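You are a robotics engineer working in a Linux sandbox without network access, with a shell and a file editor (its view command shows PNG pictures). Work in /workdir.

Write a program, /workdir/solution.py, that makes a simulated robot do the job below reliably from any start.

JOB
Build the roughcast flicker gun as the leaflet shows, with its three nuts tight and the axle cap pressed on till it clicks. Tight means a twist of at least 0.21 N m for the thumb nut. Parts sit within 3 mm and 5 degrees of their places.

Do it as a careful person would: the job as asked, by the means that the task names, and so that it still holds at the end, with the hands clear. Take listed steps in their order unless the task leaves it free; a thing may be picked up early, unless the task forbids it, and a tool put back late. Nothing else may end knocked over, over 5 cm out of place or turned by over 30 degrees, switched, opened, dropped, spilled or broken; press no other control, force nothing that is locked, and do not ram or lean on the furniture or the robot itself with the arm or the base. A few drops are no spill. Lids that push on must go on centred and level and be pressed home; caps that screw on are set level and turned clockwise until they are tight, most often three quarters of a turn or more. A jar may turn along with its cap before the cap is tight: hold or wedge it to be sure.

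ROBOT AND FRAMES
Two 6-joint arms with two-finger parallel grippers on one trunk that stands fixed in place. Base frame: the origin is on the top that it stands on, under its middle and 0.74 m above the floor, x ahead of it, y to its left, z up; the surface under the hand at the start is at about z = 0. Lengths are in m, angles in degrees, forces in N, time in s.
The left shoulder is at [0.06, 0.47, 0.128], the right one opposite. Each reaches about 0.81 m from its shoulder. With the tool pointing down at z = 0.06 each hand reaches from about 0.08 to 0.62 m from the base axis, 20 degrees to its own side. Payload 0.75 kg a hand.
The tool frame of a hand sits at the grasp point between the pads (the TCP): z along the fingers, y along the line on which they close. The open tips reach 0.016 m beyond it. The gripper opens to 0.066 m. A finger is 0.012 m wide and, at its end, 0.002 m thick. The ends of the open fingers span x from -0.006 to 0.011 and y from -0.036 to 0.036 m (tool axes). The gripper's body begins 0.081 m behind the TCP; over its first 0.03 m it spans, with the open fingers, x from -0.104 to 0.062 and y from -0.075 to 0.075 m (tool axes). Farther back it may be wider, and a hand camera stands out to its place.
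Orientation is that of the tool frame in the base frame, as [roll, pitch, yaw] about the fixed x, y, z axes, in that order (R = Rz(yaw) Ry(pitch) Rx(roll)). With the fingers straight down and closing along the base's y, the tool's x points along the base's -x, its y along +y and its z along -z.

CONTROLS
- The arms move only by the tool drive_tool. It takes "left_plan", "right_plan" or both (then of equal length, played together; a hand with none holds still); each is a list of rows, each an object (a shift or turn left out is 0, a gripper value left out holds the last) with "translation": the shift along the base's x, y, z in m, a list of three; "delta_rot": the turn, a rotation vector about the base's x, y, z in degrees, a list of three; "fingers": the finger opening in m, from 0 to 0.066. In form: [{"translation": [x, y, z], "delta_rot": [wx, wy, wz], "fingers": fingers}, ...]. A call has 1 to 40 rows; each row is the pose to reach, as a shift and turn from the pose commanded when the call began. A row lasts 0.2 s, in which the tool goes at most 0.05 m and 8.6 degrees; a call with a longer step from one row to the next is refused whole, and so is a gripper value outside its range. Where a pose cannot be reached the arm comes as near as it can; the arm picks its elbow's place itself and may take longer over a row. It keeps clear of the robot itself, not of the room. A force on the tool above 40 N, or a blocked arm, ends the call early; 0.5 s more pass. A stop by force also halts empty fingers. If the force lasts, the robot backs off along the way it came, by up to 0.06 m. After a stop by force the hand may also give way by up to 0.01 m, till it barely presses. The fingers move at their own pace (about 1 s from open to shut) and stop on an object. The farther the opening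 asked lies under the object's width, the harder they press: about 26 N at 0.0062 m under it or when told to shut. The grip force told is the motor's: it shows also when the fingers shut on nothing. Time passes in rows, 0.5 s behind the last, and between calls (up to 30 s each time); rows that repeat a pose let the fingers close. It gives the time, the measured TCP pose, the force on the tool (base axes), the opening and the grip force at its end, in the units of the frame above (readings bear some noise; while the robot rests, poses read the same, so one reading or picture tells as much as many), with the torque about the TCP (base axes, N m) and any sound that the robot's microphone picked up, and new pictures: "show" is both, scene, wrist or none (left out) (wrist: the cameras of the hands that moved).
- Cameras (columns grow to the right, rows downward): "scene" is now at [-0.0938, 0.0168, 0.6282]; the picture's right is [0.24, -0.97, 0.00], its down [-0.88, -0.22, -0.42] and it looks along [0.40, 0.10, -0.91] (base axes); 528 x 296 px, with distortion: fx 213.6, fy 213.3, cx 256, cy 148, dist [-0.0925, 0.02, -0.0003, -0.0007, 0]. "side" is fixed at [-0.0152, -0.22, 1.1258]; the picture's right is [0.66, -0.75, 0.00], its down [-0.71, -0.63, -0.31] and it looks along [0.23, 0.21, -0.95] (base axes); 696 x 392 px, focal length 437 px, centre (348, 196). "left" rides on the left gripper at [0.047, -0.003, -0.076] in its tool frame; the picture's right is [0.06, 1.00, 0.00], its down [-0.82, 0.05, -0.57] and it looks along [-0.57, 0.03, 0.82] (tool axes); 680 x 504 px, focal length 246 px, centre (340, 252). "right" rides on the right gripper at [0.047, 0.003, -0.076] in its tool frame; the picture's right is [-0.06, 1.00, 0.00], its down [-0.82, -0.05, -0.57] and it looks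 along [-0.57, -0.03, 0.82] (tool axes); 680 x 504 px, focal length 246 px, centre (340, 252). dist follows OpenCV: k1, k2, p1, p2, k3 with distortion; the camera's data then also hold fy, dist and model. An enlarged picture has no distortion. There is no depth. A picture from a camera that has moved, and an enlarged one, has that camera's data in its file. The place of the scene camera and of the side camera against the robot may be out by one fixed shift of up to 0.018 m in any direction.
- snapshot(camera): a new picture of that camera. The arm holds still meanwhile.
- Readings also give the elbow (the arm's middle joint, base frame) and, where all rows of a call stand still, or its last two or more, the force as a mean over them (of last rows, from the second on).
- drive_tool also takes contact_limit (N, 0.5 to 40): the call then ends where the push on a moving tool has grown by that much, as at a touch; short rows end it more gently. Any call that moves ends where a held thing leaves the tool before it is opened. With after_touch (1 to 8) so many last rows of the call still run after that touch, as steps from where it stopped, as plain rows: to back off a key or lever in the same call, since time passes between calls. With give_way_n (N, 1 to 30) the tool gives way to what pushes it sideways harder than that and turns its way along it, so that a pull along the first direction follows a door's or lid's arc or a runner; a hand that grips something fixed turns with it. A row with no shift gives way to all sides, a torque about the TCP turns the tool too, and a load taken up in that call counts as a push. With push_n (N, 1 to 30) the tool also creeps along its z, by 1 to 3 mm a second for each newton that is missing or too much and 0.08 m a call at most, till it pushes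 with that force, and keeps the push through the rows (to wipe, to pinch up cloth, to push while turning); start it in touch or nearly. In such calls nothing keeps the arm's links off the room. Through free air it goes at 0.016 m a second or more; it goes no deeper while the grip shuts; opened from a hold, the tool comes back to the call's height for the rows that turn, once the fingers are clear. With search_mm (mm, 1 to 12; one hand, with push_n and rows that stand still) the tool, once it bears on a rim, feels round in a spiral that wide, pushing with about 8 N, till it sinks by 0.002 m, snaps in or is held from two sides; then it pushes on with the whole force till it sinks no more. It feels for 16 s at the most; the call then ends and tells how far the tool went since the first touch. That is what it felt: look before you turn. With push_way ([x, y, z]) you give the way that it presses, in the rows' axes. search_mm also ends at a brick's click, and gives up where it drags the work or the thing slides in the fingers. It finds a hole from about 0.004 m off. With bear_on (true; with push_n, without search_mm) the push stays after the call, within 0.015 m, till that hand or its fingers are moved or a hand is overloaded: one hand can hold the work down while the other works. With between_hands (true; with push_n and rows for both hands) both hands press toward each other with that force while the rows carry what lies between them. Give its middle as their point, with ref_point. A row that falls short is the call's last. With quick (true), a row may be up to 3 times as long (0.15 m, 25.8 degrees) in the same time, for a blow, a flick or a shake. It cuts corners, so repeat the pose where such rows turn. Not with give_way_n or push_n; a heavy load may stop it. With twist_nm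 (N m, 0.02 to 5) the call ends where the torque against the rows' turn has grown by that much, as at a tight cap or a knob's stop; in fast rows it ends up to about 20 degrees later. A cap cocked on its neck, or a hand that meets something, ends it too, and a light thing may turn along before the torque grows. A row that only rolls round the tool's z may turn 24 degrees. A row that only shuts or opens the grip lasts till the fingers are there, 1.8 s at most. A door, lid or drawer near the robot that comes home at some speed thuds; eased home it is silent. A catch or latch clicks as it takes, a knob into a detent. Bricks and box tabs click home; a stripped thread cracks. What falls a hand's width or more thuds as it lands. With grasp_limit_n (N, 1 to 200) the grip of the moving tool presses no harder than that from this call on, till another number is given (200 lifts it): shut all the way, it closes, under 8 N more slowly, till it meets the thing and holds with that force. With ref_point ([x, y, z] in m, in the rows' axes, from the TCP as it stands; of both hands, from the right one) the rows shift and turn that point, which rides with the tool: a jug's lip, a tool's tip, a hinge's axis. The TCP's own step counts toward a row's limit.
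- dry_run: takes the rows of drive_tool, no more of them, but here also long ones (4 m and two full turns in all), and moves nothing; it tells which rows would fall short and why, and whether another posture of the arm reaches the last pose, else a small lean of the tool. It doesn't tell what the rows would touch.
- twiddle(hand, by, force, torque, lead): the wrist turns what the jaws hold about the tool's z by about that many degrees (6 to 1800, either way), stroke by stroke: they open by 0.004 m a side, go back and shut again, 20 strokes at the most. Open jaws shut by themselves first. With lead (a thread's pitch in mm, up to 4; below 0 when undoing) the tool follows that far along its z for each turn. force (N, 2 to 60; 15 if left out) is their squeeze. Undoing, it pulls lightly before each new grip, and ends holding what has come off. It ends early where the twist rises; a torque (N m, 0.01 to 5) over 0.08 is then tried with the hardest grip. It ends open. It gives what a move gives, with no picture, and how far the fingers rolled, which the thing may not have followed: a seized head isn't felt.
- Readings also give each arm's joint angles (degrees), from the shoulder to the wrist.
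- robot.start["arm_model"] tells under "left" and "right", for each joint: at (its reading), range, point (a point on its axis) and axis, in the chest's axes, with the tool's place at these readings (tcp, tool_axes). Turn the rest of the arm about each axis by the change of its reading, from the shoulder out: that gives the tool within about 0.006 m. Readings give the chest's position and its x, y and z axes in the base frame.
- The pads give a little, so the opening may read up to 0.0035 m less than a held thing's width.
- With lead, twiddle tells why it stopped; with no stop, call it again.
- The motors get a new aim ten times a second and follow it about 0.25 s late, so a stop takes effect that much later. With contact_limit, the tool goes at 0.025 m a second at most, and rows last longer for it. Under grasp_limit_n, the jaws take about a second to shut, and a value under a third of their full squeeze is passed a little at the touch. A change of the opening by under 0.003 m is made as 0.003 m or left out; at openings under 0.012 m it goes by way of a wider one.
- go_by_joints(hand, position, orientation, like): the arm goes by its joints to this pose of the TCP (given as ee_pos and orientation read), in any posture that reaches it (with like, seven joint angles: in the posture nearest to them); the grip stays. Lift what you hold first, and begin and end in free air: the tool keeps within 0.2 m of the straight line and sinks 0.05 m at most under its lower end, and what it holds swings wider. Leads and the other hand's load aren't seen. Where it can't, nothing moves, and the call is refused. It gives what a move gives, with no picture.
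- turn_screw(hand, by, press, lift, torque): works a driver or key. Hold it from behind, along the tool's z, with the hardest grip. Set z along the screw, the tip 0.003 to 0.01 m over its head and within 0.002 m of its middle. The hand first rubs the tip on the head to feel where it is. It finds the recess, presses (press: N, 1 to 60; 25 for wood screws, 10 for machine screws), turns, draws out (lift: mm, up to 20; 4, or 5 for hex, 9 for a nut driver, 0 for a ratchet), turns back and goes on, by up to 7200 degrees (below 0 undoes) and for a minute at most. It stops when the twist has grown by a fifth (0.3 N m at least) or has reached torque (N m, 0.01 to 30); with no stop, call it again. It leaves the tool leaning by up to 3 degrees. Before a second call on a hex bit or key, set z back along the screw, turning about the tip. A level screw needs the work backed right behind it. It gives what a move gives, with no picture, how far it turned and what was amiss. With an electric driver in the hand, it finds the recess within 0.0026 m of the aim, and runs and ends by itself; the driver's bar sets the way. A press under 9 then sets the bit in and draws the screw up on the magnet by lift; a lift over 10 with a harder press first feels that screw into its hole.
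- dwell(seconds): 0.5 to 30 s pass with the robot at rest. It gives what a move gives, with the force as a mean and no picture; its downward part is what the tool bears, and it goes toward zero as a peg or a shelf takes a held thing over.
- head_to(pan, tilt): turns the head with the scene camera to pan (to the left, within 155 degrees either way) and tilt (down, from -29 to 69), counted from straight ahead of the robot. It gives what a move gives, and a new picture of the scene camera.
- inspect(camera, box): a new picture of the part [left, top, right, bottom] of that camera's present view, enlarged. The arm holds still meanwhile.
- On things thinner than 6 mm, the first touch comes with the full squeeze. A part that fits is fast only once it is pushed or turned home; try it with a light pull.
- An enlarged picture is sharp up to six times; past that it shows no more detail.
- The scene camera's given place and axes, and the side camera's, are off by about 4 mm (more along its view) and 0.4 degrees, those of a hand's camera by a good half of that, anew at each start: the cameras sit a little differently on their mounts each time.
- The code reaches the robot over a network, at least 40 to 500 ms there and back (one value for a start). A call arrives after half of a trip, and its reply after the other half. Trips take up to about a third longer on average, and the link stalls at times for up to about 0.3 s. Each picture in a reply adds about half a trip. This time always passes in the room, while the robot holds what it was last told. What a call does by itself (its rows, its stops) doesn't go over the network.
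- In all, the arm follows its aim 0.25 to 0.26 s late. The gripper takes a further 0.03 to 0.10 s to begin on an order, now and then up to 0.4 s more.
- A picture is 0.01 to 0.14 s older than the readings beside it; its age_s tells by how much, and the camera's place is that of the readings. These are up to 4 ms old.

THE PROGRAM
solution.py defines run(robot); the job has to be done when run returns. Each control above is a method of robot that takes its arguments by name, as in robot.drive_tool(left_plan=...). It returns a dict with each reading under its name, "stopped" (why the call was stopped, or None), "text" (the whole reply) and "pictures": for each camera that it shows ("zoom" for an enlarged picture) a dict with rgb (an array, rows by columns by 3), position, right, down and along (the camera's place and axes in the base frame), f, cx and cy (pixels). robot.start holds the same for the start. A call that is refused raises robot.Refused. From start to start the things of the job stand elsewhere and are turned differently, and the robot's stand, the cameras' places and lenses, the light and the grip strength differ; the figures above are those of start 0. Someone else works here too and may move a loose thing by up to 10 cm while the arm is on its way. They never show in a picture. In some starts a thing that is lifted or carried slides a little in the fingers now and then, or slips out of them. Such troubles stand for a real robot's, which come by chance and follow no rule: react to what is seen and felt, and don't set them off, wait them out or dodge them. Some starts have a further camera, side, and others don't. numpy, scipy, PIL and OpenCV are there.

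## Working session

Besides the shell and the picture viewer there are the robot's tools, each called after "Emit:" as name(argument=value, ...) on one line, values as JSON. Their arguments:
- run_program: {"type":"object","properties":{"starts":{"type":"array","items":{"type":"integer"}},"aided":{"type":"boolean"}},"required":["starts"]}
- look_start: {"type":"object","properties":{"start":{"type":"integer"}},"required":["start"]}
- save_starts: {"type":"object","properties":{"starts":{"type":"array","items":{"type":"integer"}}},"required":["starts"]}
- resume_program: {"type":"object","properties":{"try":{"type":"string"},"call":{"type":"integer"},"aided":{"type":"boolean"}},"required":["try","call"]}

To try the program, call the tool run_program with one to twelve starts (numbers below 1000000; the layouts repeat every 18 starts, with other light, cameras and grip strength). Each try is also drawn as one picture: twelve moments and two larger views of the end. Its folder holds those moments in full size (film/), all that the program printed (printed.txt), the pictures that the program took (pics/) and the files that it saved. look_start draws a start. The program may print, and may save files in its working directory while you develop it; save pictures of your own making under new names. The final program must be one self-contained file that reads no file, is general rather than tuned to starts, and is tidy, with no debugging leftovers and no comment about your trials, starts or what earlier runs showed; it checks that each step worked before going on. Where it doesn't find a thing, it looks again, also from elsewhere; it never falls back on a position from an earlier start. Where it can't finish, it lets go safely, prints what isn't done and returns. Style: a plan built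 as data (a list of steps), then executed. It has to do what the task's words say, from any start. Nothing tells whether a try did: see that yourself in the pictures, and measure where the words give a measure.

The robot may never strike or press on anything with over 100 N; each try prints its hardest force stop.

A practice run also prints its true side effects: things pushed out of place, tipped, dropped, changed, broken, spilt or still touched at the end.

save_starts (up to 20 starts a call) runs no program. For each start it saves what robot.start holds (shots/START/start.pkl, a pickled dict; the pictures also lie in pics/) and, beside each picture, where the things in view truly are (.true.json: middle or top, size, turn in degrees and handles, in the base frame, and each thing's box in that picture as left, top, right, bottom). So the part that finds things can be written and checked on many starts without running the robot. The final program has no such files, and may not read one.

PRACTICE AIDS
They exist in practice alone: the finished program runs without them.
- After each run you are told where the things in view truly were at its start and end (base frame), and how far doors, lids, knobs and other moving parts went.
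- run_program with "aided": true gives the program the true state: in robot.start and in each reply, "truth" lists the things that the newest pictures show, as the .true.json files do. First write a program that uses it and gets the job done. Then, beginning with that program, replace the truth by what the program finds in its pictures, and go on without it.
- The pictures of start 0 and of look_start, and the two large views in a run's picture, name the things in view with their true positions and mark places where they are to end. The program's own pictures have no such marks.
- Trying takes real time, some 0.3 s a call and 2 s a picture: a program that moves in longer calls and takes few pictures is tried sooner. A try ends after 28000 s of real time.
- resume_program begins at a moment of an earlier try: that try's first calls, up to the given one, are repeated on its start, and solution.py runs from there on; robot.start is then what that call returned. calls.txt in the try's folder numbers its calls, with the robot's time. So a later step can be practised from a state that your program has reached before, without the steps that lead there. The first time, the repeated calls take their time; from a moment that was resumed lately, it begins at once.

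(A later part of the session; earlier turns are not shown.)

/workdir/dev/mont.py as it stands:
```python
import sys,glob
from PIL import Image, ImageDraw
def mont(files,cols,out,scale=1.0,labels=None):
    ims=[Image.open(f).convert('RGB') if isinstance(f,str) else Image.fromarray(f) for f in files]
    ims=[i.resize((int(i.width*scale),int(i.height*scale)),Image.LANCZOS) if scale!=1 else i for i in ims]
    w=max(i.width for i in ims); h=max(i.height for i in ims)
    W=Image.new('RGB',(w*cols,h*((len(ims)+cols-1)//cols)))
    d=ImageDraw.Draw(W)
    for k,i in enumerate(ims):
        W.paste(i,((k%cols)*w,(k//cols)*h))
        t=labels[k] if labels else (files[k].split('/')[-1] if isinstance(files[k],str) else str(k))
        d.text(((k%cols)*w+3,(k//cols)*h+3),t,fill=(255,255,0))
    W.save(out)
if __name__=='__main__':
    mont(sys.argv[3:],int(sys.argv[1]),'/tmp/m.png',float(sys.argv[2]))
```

```bash
cd /workdir; cat dev/ortho.py; cat dev/meas.py; cat dev/reg5.py; ls shots/2 shots/2/pics; cat shots/2/pics/*scene*.true.json | head -150
```

```text
import sys; sys.path.insert(0,'/workdir/dev')
from base0 import *
from scipy.optimize import least_squares
def camT(p):
    R=np.c_[p['right'],p['down'],p['along']]; U,_,V=np.linalg.svd(R); return U@V,np.array(p['position'],float)
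def pr(p,R,t,X):
    c=(X-t)@R; return np.stack([p['cx']+p['f']*c[...,0]/c[...,2],p['cy']+p['f']*c[...,1]/c[...,2]],-1),c[...,2]
RES=0.001; X0,Y0,NX,NY=-0.1,-0.6,760,1200
G=np.stack(list(np.meshgrid(X0+RES*np.arange(NX),Y0+RES*np.arange(NY),indexing='ij'))+[np.zeros((NX,NY))],-1)
def warp(p,R,t):
    uv,z=pr(p,R,t,G); uv=(uv-0.5).astype(np.float32); uv[z<0.01]=-9
    im=cv2.remap(p['rgb'],uv[...,0],uv[...,1],cv2.INTER_CUBIC)
    h,w=p['rgb'].shape[:2]
    m=(uv[...,0]>1)&(uv[...,0]<w-2)&(uv[...,1]>1)&(uv[...,1]<h-2)
    return im,m
def feat(im,m):
    f=im.astype(np.float32); L=np.log(f.mean(2)+8)
    s=cv2.GaussianBlur(f,(0,0),1.0)
    wood=m&(s[...,0]>s[...,1]*1.08)&(s[...,0]<s[...,1]*1.65)&(s[...,2]>0.3*s[...,0])&(s[...,2]<0.8*s[...,0])&(s[...,0]>45)
    wood=cv2.erode(wood.astype(np.uint8),np.ones((5,5)))>0
    return cv2.GaussianBlur(L,(0,0),0.9)-cv2.GaussianBlur(L,(0,0),3),wood
def register(p,R,t,ref,refm,verbose=False):
    for it,S in enumerate((30,10,4,3)):
        im,m=warp(p,R,t); F,m=feat(im,m); A=[];B=[]; P=18
        for i in range(P+S,NX-P-S,14):
            for j in range(P+S,NY-P-S,14):
                if np.hypot(*(G[i,j,:2]-t[:2]))>max(t[2]*1.3,0.18): continue
                if m[i-P:i+P,j-P:j+P].mean()<0.99 or refm[i-P:i+P,j-P:j+P].mean()<0.95: continue
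                r=cv2.matchTemplate(ref[i-P-S:i+P+S,j-P-S:j+P+S],F[i-P:i+P,j-P:j+P],cv2.TM_CCOEFF_NORMED)
                a,b=np.unravel_index(r.argmax(),r.shape)
                if r[a,b]<0.55 or min(a,b)==0 or max(a,b)==2*S: continue
                da=0.5*(r[a-1,b]-r[a+1,b])/(r[a-1,b]-2*r[a,b]+r[a+1,b]); db=0.5*(r[a,b-1]-r[a,b+1])/(r[a,b-1]-2*r[a,b]+r[a,b+1])
                A.append(G[i,j]); B.append(G[i,j]+np.r_[a+da-S,b+db-S,0]*RES)
        if len(A)<8: return None
        A=np.array(A);B=np.array(B); rays=(A-t)@R
        def res(x):
            d=rays@(Rot.from_rotvec(x[:3]).as_matrix()@R).T; o=t+x[3:]
            return np.r_[((o-d*(o[2]/d[:,2:]))-B)[:,:2].ravel()*1000,x[:3]*2,x[3:]*10]
        s=least_squares(res,np.zeros(6),loss='soft_l1',f_scale=1)
        s=least_squares(res,s.x,loss='cauchy',f_scale=0.3 if it else 1)
        R=Rot.from_rotvec(s.x[:3]).as_matrix()@R; t=t+s.x[3:]
    return R,t,len(A),np.median(abs(s.fun))
def build(pics,R0=np.eye(3),dt=np.zeros(3)):
    acc=np.zeros((NX,NY,3),np.float32); n=np.zeros((NX,NY),np.float32)
    for p in pics:
        R,t=camT(p); im,m=warp(p,R0@R,t+dt); acc+=im*m[...,None]; n+=m
    return (acc/np.maximum(n,1)[...,None]).astype(np.uint8),n>0
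import sys; sys.path.insert(0,'/workdir/dev')
from ortho import *
from mont import mont
V=pickle.load(open('/workdir/dev/views2.pkl','rb'))
def rect(k,c,z,half,res,yaw=0,grid=0.01):
    v=V[k]; n=int(2*half/res); a=(np.arange(n)+.5)*res-half
    P=np.stack(list(np.meshgrid(a,-a))+[np.zeros((n,n))],-1)@rot('z',yaw).T+[c[0],c[1],z]
    uv,_=pr(v,v['R'],v['t'],P); uv=(uv-.5).astype(np.float32)
    im=cv2.remap(v['rgb'],uv[...,0],uv[...,1],cv2.INTER_CUBIC)
    im=(255*(im/255.)**0.6).astype(np.uint8)
    if grid:
        g=im.copy()
        for s in np.arange(-int(half/grid),int(half/grid)+1):
            i=int((s*grid+half)/res); col=(255,0,0) if s==0 else (0,255,0)
            cv2.line(g,(i,0),(i,n),col); cv2.line(g,(0,i),(n,i),col)
        im=cv2.addWeighted(im,0.7,g,0.3,0)
    return im
import sys; sys.path.insert(0,'/workdir/dev')
from ortho import *
np.set_printoptions(precision=2,suppress=True,linewidth=200)
st,log=pickle.load(open('/workdir/runs/004_start2/log.pkl','rb'))
pics=[r['pictures']['zoom'] for n,tag,kw,r,cmd,t in log if tag=='ortho']
sx,_=pickle.load(open('/workdir/dev/reg004.pkl','rb'))
o,m=build(pics,Rot.from_rotvec(sx[:3]).as_matrix(),sx[3:]); ref,refm=feat(o,m)
src=open('/workdir/runs/005_start2/solution.py').read(); exec(src[src.index('CAL='):src.index('def run')])
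V={}
for k,p in enumerate(pics):
    R,t=camT(p); V['o%d'%k]=dict(p,R=Rot.from_rotvec(sx[:3]).as_matrix()@R,t=t+sx[3:])
for k,h,tag,z in _:
    if tag=='cal': V['c%d'%k]=dict(log[k][3]['pictures'][h],R=z[0],t=z[1],hand=h)
st,log=pickle.load(open('/workdir/runs/003_start2/log.pkl','rb'))
for k,(n,tag,kw,r,cmd,t) in enumerate(log):
    if n=='inspect' and kw['camera']=='side':
        p=r['pictures']['zoom'];R,t=camT(p); V['s%d'%k]=dict(p,R=Rot.from_rotvec(sx[:3]).as_matrix()@R,t=t+sx[3:])
st,log=pickle.load(open('/workdir/runs/005_start2/log.pkl','rb'))
for k,(n,tag,kw,r,cmd,t) in enumerate(log):
    if tag=='view' and r['pictures']:
        h='left' if 'left_plan' in kw else 'right'
        p=truepic(h,r['pictures'][h]); R,t=camT(p); z=register(p,R,t,ref,refm)
        if z and z[2]>30:
            dR=z[0]@R.T; dt=z[1]-t; print(k,h,Rot.from_matrix(dR).as_rotvec(degrees=True),dt*1000,z[2:])
        else: dR=np.eye(3); dt=0; print(k,'no')
        V[k]=dict(p,R=dR@R,t=t+dt,hand=h)
    if n=='inspect':
        p=truepic(kw['camera'],r['pictures']['zoom']); R,t=camT(p)
        V[k]=dict(p,R=dR@R,t=t+dt,hand=kw['camera']) if tag!='grip' else dict(p,R=R,t=t,other=truepic('left',[l for l in log[:k] if l[3]['pictures'] and 'left' in l[3]['pictures']][-1][3]['pictures']['left']))
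pickle.dump(V,open('/workdir/dev/views2.pkl','wb'))
print(list(V))
shots/2:
pics
start.pkl

shots/2/pics:
000_left.json
000_left.png
000_left.true.json
000_right.json
000_right.png
000_right.true.json
000_scene.json
000_scene.png
000_scene.true.json
000_side.json
000_side.png
000_side.true.json
{"time_s": 0.0, "things": [{"name": "flicker gun frame", "centre": [0.342, 0.035, 0.085], "size": [0.199, 0.182, 0.169], "yaw": -88.0, "tilt": 0, "foot_top_z": [0.0, 0.169], "box": [216, 102, 276, 170]}, {"name": "square shaft", "centre": [0.315, 0.46, 0.092], "size": [0.026, 0.026, 0.156], "yaw": -90.0, "tilt": 0, "foot_top_z": [0.014, 0.17], "box": [88, 117, 123, 153]}, {"name": "spring comb wheel", "centre": [0.318, 0.218, 0.009], "size": [0.1, 0.1, 0.018], "yaw": -99.0, "tilt": 0, "foot_top_z": [0.0, 0.018], "box": [175, 140, 205, 166]}, {"name": "nylon spacer", "centre": [0.101, -0.015, 0.006], "size": [0.03, 0.03, 0.012], "yaw": 160.0, "tilt": 0, "foot_top_z": [0.0, 0.012], "box": [253, 212, 264, 224]}, {"name": "spring comb wheel", "centre": [0.184, 0.29, 0.009], "size": [0.1, 0.1, 0.018], "yaw": -104.0, "tilt": 0, "foot_top_z": [0.0, 0.018], "box": [142, 174, 175, 204]}, {"name": "nylon spacer", "centre": [0.072, -0.26, 0.006], "size": [0.03, 0.03, 0.012], "yaw": 67.0, "tilt": 0, "foot_top_z": [0.0, 0.012], "box": [342, 222, 354, 234]}, {"name": "spring comb wheel", "centre": [0.244, -0.142, 0.009], "size": [0.1, 0.1, 0.018], "yaw": -93.0, "tilt": 0, "foot_top_z": [0.0, 0.018], "box": [284, 159, 316, 188]}, {"name": "nylon spacer", "centre": [0.47, -0.435, 0.006], "size": [0.03, 0.03, 0.012], "yaw": -68.0, "tilt": 0, "foot_top_z": [0.0, 0.012]}, {"name": "spring comb wheel", "centre": [0.268, -0.323, 0.009], "size": [0.1, 0.1, 0.018], "yaw": -88.0, "tilt": 0, "foot_top_z":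 [0.0, 0.018], "box": [339, 153, 370, 181]}, {"name": "flicker bar", "centre": [0.38, 0.46, 0.07], "size": [0.014, 0.014, 0.111], "yaw": -90.0, "tilt": 0, "foot_top_z": [0.014, 0.125], "box": [106, 111, 127, 136]}, {"name": "wooden carrying handle", "centre": [0.427, 0.54, 0.056], "size": [0.031, 0.031, 0.113], "yaw": -144.0, "tilt": 0, "foot_top_z": [0.0, 0.113], "box": [89, 102, 114, 129]}, {"name": "curved hood", "centre": [0.423, -0.281, 0.056], "size": [0.155, 0.159, 0.113], "yaw": -84.0, "tilt": 0, "foot_top_z": [0.0, 0.113], "box": [311, 90, 368, 145]}, {"name": "upper side plate", "centre": [0.558, 0.365, 0.013], "size": [0.199, 0.182, 0.026], "yaw": -105.0, "tilt": 0, "foot_top_z": [0.0, 0.026], "box": [145, 81, 190, 122]}, {"name": "crank", "centre": [0.481, 0.072, 0.025], "size": [0.091, 0.029, 0.05], "yaw": -83.0, "tilt": 0, "foot_top_z": [0.0, 0.05], "box": [223, 103, 249, 119]}, {"name": "thumb nut", "centre": [0.112, 0.144, 0.007], "size": [0.028, 0.028, 0.014], "yaw": 163.0, "tilt": 0, "foot_top_z": [0.0, 0.014], "box": [197, 207, 208, 218]}, {"name": "thumb nut", "centre": [0.12, 0.085, 0.007], "size": [0.028, 0.028, 0.014], "yaw": 92.0, "tilt": 0, "foot_top_z": [0.0, 0.014], "box": [218, 205, 229, 216]}]}
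```

View /workdir/start0/pics/000_scene.png

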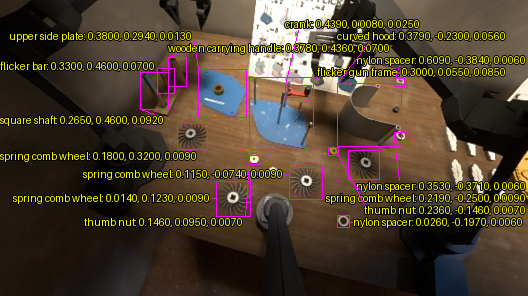

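```bash
cd /workdir; ls pics runs/003_start2/pics runs/005_start2/pics | head -150; cat runs/005_start2/solution.py | sed -n 70,200p; cat runs/004_start2/solution.py | sed -n 70,200p
```

```text
pics:

runs/003_start2/pics:
000_left.json
000_left.png
000_right.json
000_right.png
000_scene.json
000_scene.png
000_side.json
000_side.png
004_side.json
004_side.png
005_zoom.json
005_zoom.png
006_zoom.json
006_zoom.png
007_zoom.json
007_zoom.png
008_zoom.json
008_zoom.png
009_zoom.json
009_zoom.png
010_zoom.json
010_zoom.png
011_zoom.json
011_zoom.png
012_left.json
012_left.png
016_left.json
016_left.png
017_zoom.json
017_zoom.png
020_left.json
020_left.png
022_zoom.json
022_zoom.png
025_left.json
025_left.png
026_zoom.json
026_zoom.png

runs/005_start2/pics:
000_left.json
000_left.png
000_right.json
000_right.png
000_scene.json
000_scene.png
000_side.json
000_side.png
007_left.json
007_left.png
008_zoom.json
008_zoom.png
009_zoom.json
009_zoom.png
010_zoom.json
010_zoom.png
012_zoom.json
012_zoom.png
013_zoom.json
013_zoom.png
014_zoom.json
014_zoom.png
015_zoom.json
015_zoom.png
016_left.json
016_left.png
018_zoom.json
018_zoom.png
019_left.json
019_left.png
020_zoom.json
020_zoom.png
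021_zoom.json
021_zoom.png
022_zoom.json
022_zoom.png
023_zoom.json
023_zoom.png
024_zoom.json
024_zoom.png
025_zoom.json
025_zoom.png
026_zoom.json
026_zoom.png
029_left.json
029_left.png
031_zoom.json
031_zoom.png
032_zoom.json
032_zoom.png
034_left.json
034_left.png
036_left.json
036_left.png
037_zoom.json
037_zoom.png
038_zoom.json
038_zoom.png
039_left.json
039_left.png
041_zoom.json
041_zoom.png
042_left.json
042_left.png
043_zoom.json
043_zoom.png
044_zoom.json
044_zoom.png
046_left.json
046_left.png
048_zoom.json
048_zoom.png
049_zoom.json
049_zoom.png
050_zoom.json
050_zoom.png
051_zoom.json
051_zoom.png
052_zoom.json
052_zoom.png
053_left.json
053_left.png
054_zoom.json
054_zoom.png
055_zoom.json
055_zoom.png
056_zoom.json
056_zoom.png
057_zoom.json
057_zoom.png
058_left.json
058_left.png
060_zoom.json
060_zoom.png
061_zoom.json
061_zoom.png
062_zoom.json
062_zoom.png
063_zoom.json
063_zoom.png
065_right.json
065_right.png
067_zoom.json
067_zoom.png
068_zoom.json
068_zoom.png
069_zoom.json
        n=1
        while True:
            P=[fk(h,q0+(q1-q0)*i/n) for i in range(n+1)]
            if all(np.linalg.norm(a[0]-b[0])<0.04 and Rot.from_matrix(a[1]@b[1].T).magnitude()<np.radians(8.2) for a,b in zip(P,P[1:])): break
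            n+=1
        return s.rows(h,P[1:]+[P[-1]]*hold,**kw)
    def zoom(s,cam,c,k,size=(680,504),tag=''):
        w,h=size[0]/k,size[1]/k
        x=min(max(c[0]-w/2,0),size[0]-w); y=min(max(c[1]-h/2,0),size[1]-h)
        return s.call('inspect',tag=tag,camera=cam,box=[x,y,x+w,y+h])
    def save(s): pickle.dump((s.r.start,s.log),open('log.pkl','wb'))
CAL={'left':([-0.69,0.1,0.75,2.55,-0.47,0.6],[0,0.14,-0.66,0,0.06,0],[-0.12,0.04,0],[0.74,-0.11,3.37],[-2.32,-2.44,-0.08]),
     'right':([0.58,0.01,0.75,-1.74,2.32,-0.46],[0,0.07,-0.41,0,-0.02,0],[0.03,-0.06,0],[-1.62,0.35,1.1],[9.8,0.5,0.64])}
def truepic(h,p):
    s=-1 if h=='left' else 1
    Rm=np.array([[-s*0.06,-0.8166,-0.574],[0.9982,-s*0.049,-s*0.0345],[0,-0.575,0.8181]]); tm=np.array([0.047,s*0.0029,-0.0757])
    R=np.c_[p['right'],p['down'],p['along']]@Rm.T; R=Rot.from_matrix(R).as_matrix(); q=ik(h,p['position']-R@tm,R)
    s1,s2=np.sin(np.radians(q[1]+OFF)),np.sin(np.radians(q[1]+q[2])); s3=R[:,2]@rot('z',q[0])[:,0]
    c=[np.array(x) for x in CAL[h]]
    P,R=fk(h,q+c[0]+c[1]*[0,s1+0.55*s2+0.1*s3,s2+0.2*s3,0,s3,0])
    Rc=R@Rot.from_rotvec(c[2],degrees=True).as_matrix()@Rm
    return dict(p,position=P+R@(tm+c[3]/1000)+c[4]/1000,right=Rc[:,0],down=Rc[:,1],along=Rc[:,2])
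def run(robot):
    b=Bot(robot)
    try: go(b)
    finally: b.save()
def go(b):
    for h in SH:
        p=b.cmd[h][0]+[0,0,0.02]
        r=b.call('go_by_joints',hand=h,position=list(p),orientation=[180,0,180]); b.cmd[h]=[p,toolR(0,0)]
        print(r['text'])
    print(b.call('dry_run',left_plan=[{'translation':[0.5,0,0]}])['text'])
    PARK={'left':[0.27,0.36,0.3],'right':[0.27,-0.42,0.3]}
    for h in SH: b.jmove(h,PARK[h],toolR(-25 if h=='left' else 10,0))
    AX=[0.338,0.03,0.16];RA=[0.41,0.117,0.125];RB=[0.41,0.012,0.125];RC=[0.266,-0.054,0.125];RD=[0.352,-0.03,0.1]
    def view(h,p,tilt,spin,daz,pts,az=None):
        p=np.array(p)
        if az is None: az=np.degrees(np.arctan2(*(p-SH[h])[1::-1]))
        try: r=b.jmove(h,p,toolR(az+daz,tilt,spin),hold=2,show='wrist',tag='view')
        except AssertionError as e: print('skip',e); return
        pic=truepic(h,r['pictures'][h])
        for n,X,k in pts: b.zoom(h,proj(pic,X),k,tag=n)
    view('left',[0.335,0.03,0.22],30,180,-30,[('axle',AX,6),('ra',RA,6),('rb',RB,6),('rc',RC,6),('rd',RD,6),('frame',[0.34,0.03,0],1.6),('crank',[0.48,0.07,0.02],4)])
    view('left',[0.28,0.13,0.21],0,0,0,[('frame',[0.34,0.03,0],1.6)])
    view('left',[0.28,0.13,0.15],45,0,10,[('axle',AX,6),('ra',RA,6),('rb',RB,6),('rc',RC,6),('rd',RD,6),('frame',[0.34,0.03,0.07],1.6),('crank',[0.48,0.07,0.02],5)])
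    b.move('left',[0.25,0.2,0.22])
    view('left',[0.318,0.218,0.1],25,180,-30,[('wheel',[0.318,0.218,0.018],6),('wheel',[0.318,0.218,0.018],3)])
    b.move('left',[0.27,0.25,0.14])
    view('left',[0.22,0.27,0.1],0,0,0,[])
    view('left',[0.26,0.27,0.045],30,0,10,[('wheel',[0.318,0.218,0.01],6),('wheel',[0.318,0.218,0.01],3)])
    view('left',[0.16,0.17,0.09],0,0,0,[('nut',[0.112,0.144,0.014],6)])
    view('left',[0.13,0.15,0.045],25,0,0,[('nut',[0.12,0.085,0.007],6),('spacer',[0.101,-0.015,0.007],6)])
    b.move('left',[0.2,0.25,0.23])
    view('left',[0.33,0.42,0.22],0,0,0,[('shaft',[0.315,0.46,0.17],6),('bar',[0.38,0.46,0.125],6),('handle',[0.427,0.54,0.11],5),('shaft',[0.315,0.46,0.016],6),('rack',[0.38,0.46,0.016],2.5)])
    view('left',[0.46,0.36,0.21],0,0,0,[('plate',[0.558,0.365,0.02],2.5),('plate',[0.558,0.365,0.02],6),('bar',[0.38,0.46,0.125],6),('handle',[0.427,0.54,0.11],5)])
    view('left',[0.36,0.33,0.2],20,0,0,[('shaft',[0.315,0.46,0.09],2),('bar',[0.38,0.46,0.07],3),('handle',[0.427,0.54,0.06],3.5),('shaft',[0.315,0.46,0.016],6)],az=60)
    b.jmove('left',[0.25,0.14,0.3],toolR(-60,0,0))
    view('right',[0.42,-0.28,0.22],30,180,30,[('hood',[0.42,-0.28,0.113],1.5),('hood',[0.492,-0.285,0.113],6),('hood',[0.358,-0.358,0.113],6),('spacer',[0.47,-0.435,0.012],6),('cap',[0.6,-0.37,0.01],6)])
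    view('right',[0.54,-0.39,0.15],0,0,0,[('cap',[0.6,-0.37,0.01],6),('spacer',[0.47,-0.435,0.012],6)])
    b.move('right',[0.45,-0.42,0.25])
    view('right',[0.2,-0.15,0.33],60,0,0,[('grip',[0.25,0.14,0.38],2)],az=80)
    for sp in (90,150,-90):
        b.jmove('left',[0.25,0.14,0.3],toolR(-60,0,sp),show='wrist',tag='gripL')
        r=b.call('snapshot',camera='right'); b.zoom('right',proj(truepic('right',r['pictures']['right']),[0.25,0.14,0.38]),2,tag='grip')
    b.jmove('right',PARK['right'],toolR(10,0))
    h='left'
    b.jmove(h,[0.30,0.10,0.23],toolR(-55,15,0),hold=2)
    q0=ik(h,*b.cmd[h])
    for j in range(6):
        s=0.1 if j<3 else 0.2
        for a in list(np.arange(0,12))+list(np.arange(12,-12,-1))+list(np.arange(-12,1,3)):
            q=q0.copy(); q[j]+=a*s*(1.3 if j==2 else 1)
            b.rows(h,[fk(h,q)],tag='j%d'%j)
    for i in range(6): b.call('dwell',seconds=5,tag='dwell')
        n=1
        while True:
            P=[fk(h,q0+(q1-q0)*i/n) for i in range(n+1)]
            if all(np.linalg.norm(a[0]-b[0])<0.04 and Rot.from_matrix(a[1]@b[1].T).magnitude()<np.radians(8.2) for a,b in zip(P,P[1:])): break
            n+=1
        return s.rows(h,P[1:]+[P[-1]]*hold,**kw)
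    def zoom(s,cam,c,k,size=(680,504),tag=''):
        w,h=size[0]/k,size[1]/k
        x=min(max(c[0]-w/2,0),size[0]-w); y=min(max(c[1]-h/2,0),size[1]-h)
        return s.call('inspect',tag=tag,camera=cam,box=[x,y,x+w,y+h])
    def save(s): pickle.dump((s.r.start,s.log),open('log.pkl','wb'))
def run(robot):
    b=Bot(robot)
    try: go(b)
    finally: b.save()
def go(b):
    PARK={'left':[0.27,0.36,0.3],'right':[0.27,-0.42,0.3]}
    b.move('right',[0.3,-0.1,0.25])
    for h in SH: b.jmove(h,PARK[h],toolR(-25 if h=='left' else 10,0))
    side=b.call('snapshot',camera='side')['pictures']['side']
    for x in (0.1,0.25,0.4):
        for y in (0.3,0.0,-0.3):
            b.zoom('side',proj(side,[x,y,0]),2.5,(696,392),tag='ortho')
    for h,sg in (('left',1),('right',-1)):
        for p,tilt,spin,daz in (([0.33,0.10,0.21],0,0,0),([0.33,0.08,0.21],0,90,0),([0.30,0.09,0.21],0,160,0),([0.30,0.09,0.21],0,-90,0),([0.30,0.09,0.21],0,-160,0),
                            ([0.33,0.04,0.22],30,180,-30),([0.33,0.04,0.32],30,180,-30),([0.28,0.10,0.27],30,180,-40),([0.33,0.04,0.22],30,0,0),([0.33,0.04,0.22],20,0,30),([0.28,0.15,0.24],10,0,-30),
                            ([0.16,0.1,0.22],0,0,0),([0.16,0.1,0.10],0,0,0),([0.16,0.1,0.07],0,90,0),([0.22,0.25,0.09],0,90,0),([0.22,0.25,0.09],0,-90,0),([0.22,0.25,0.09],0,0,0),([0.22,0.25,0.22],0,0,0)):
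            p=np.array(p); 
            if h=='right': p[1]=-p[1]+0.03; p[0]-=0.02
            az=np.degrees(np.arctan2(*(p-SH[h])[1::-1]))
            try: r=b.jmove(h,p,toolR(az+sg*daz,tilt,spin*sg),hold=2,show='wrist',tag='cal')
            except AssertionError as e: print('skip',e); continue
        b.jmove(h,PARK[h],toolR(-25 if h=='left' else 10,0))
    h='left'
    b.jmove(h,[0.33,0.08,0.21],toolR(-55,0,0),hold=2)
    for ax in (np.array([0.57,-0.82,0]),np.array([0.82,0.57,0]),np.array([0,0,1.])):
        for st in [1]*6+[-1]*10+[1]*4:
            r=b.move(h,b.cmd[h][0]+ax*st*0.001,hold=1,tag='step',show='wrist' if ax[0]>0.8 else 'none')
```

```bash
cd /workdir; ls runs/002_start2/pics | head -60; cat runs/002_start2/calls.txt | head -40
```

```text
000_left.json
000_left.png
000_right.json
000_right.png
000_scene.json
000_scene.png
000_side.json
000_side.png
001_left.json
001_left.png
001_right.json
001_right.png
001_scene.json
001_scene.png
002_zoom.json
002_zoom.png
003_zoom.json
003_zoom.png
004_zoom.json
004_zoom.png
005_zoom.json
005_zoom.png
006_zoom.json
006_zoom.png
007_zoom.json
007_zoom.png
008_zoom.json
008_zoom.png
009_zoom.json
009_zoom.png
010_zoom.json
010_zoom.png
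011_zoom.json
011_zoom.png
012_scene.json
012_scene.png
013_zoom.json
013_zoom.png
1 4.6 s drive_tool
2 5.1 s inspect
3 5.3 s inspect
4 5.5 s inspect
5 5.8 s inspect
6 6.0 s inspect
7 6.3 s inspect
8 6.5 s inspect
9 6.7 s inspect
10 7.0 s inspect
11 7.2 s inspect
12 8.6 s head_to
13 8.8 s inspect
```

```bash
cd /workdir; python3 dev/mont.py 3 0.9 runs/005_start2/pics/007_left.png runs/005_start2/pics/008_zoom.png runs/005_start2/pics/009_zoom.png runs/005_start2/pics/014_zoom.png runs/005_start2/pics/016_left.png runs/005_start2/pics/019_left.png runs/005_start2/pics/025_zoom.png runs/005_start2/pics/029_left.png runs/005_start2/pics/031_zoom.png
```

```text
(no output)
```

View /tmp/m.png

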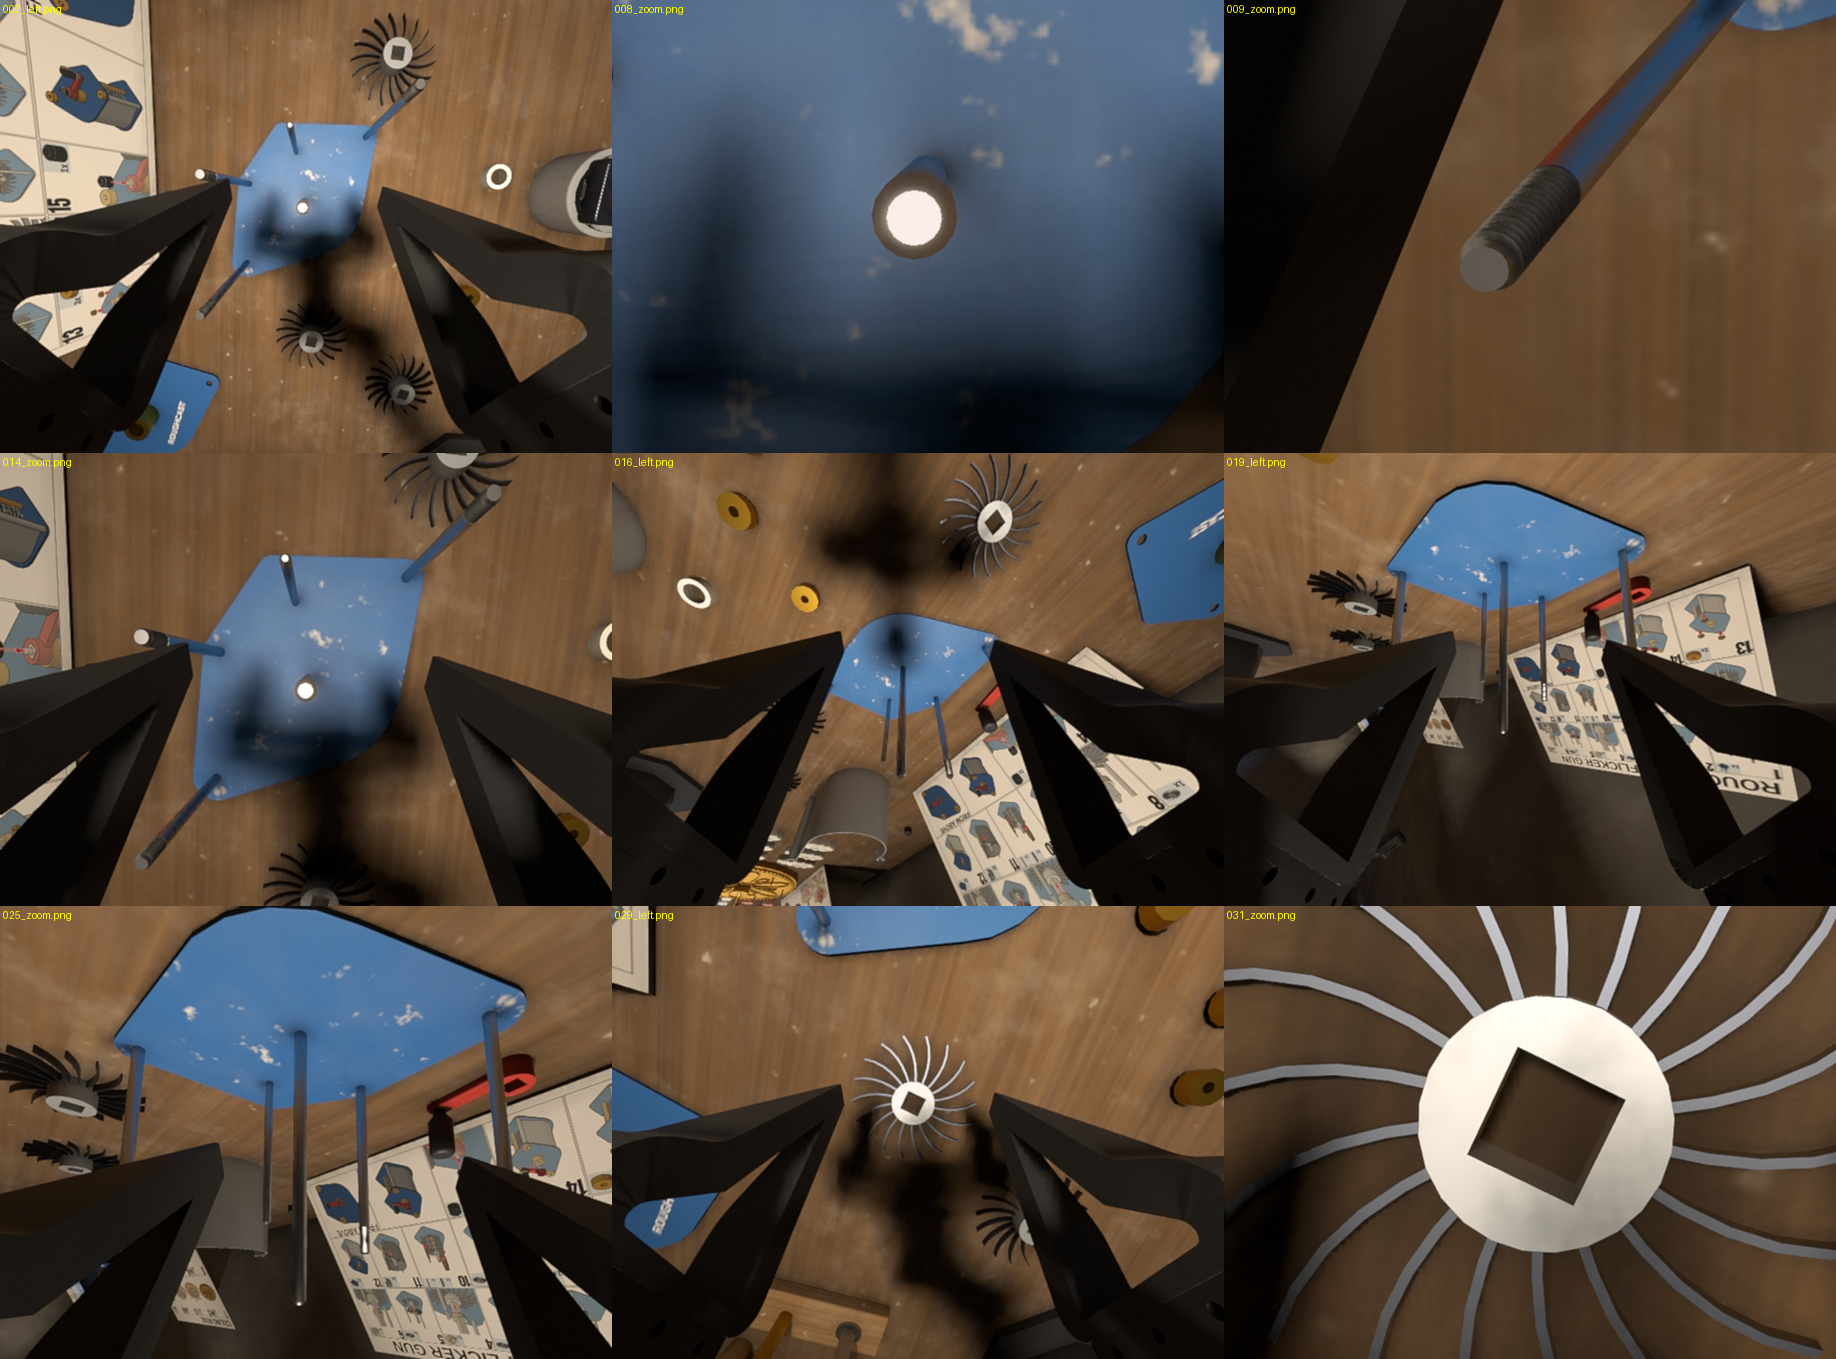

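```bash
cd /workdir; python3 dev/mont.py 3 1.2 runs/002_start2/pics/0{02,03,04,05,06,07,08,09,10,11,13}_zoom.png runs/002_start2/pics/012_scene.png
```

```text
(no output)
```

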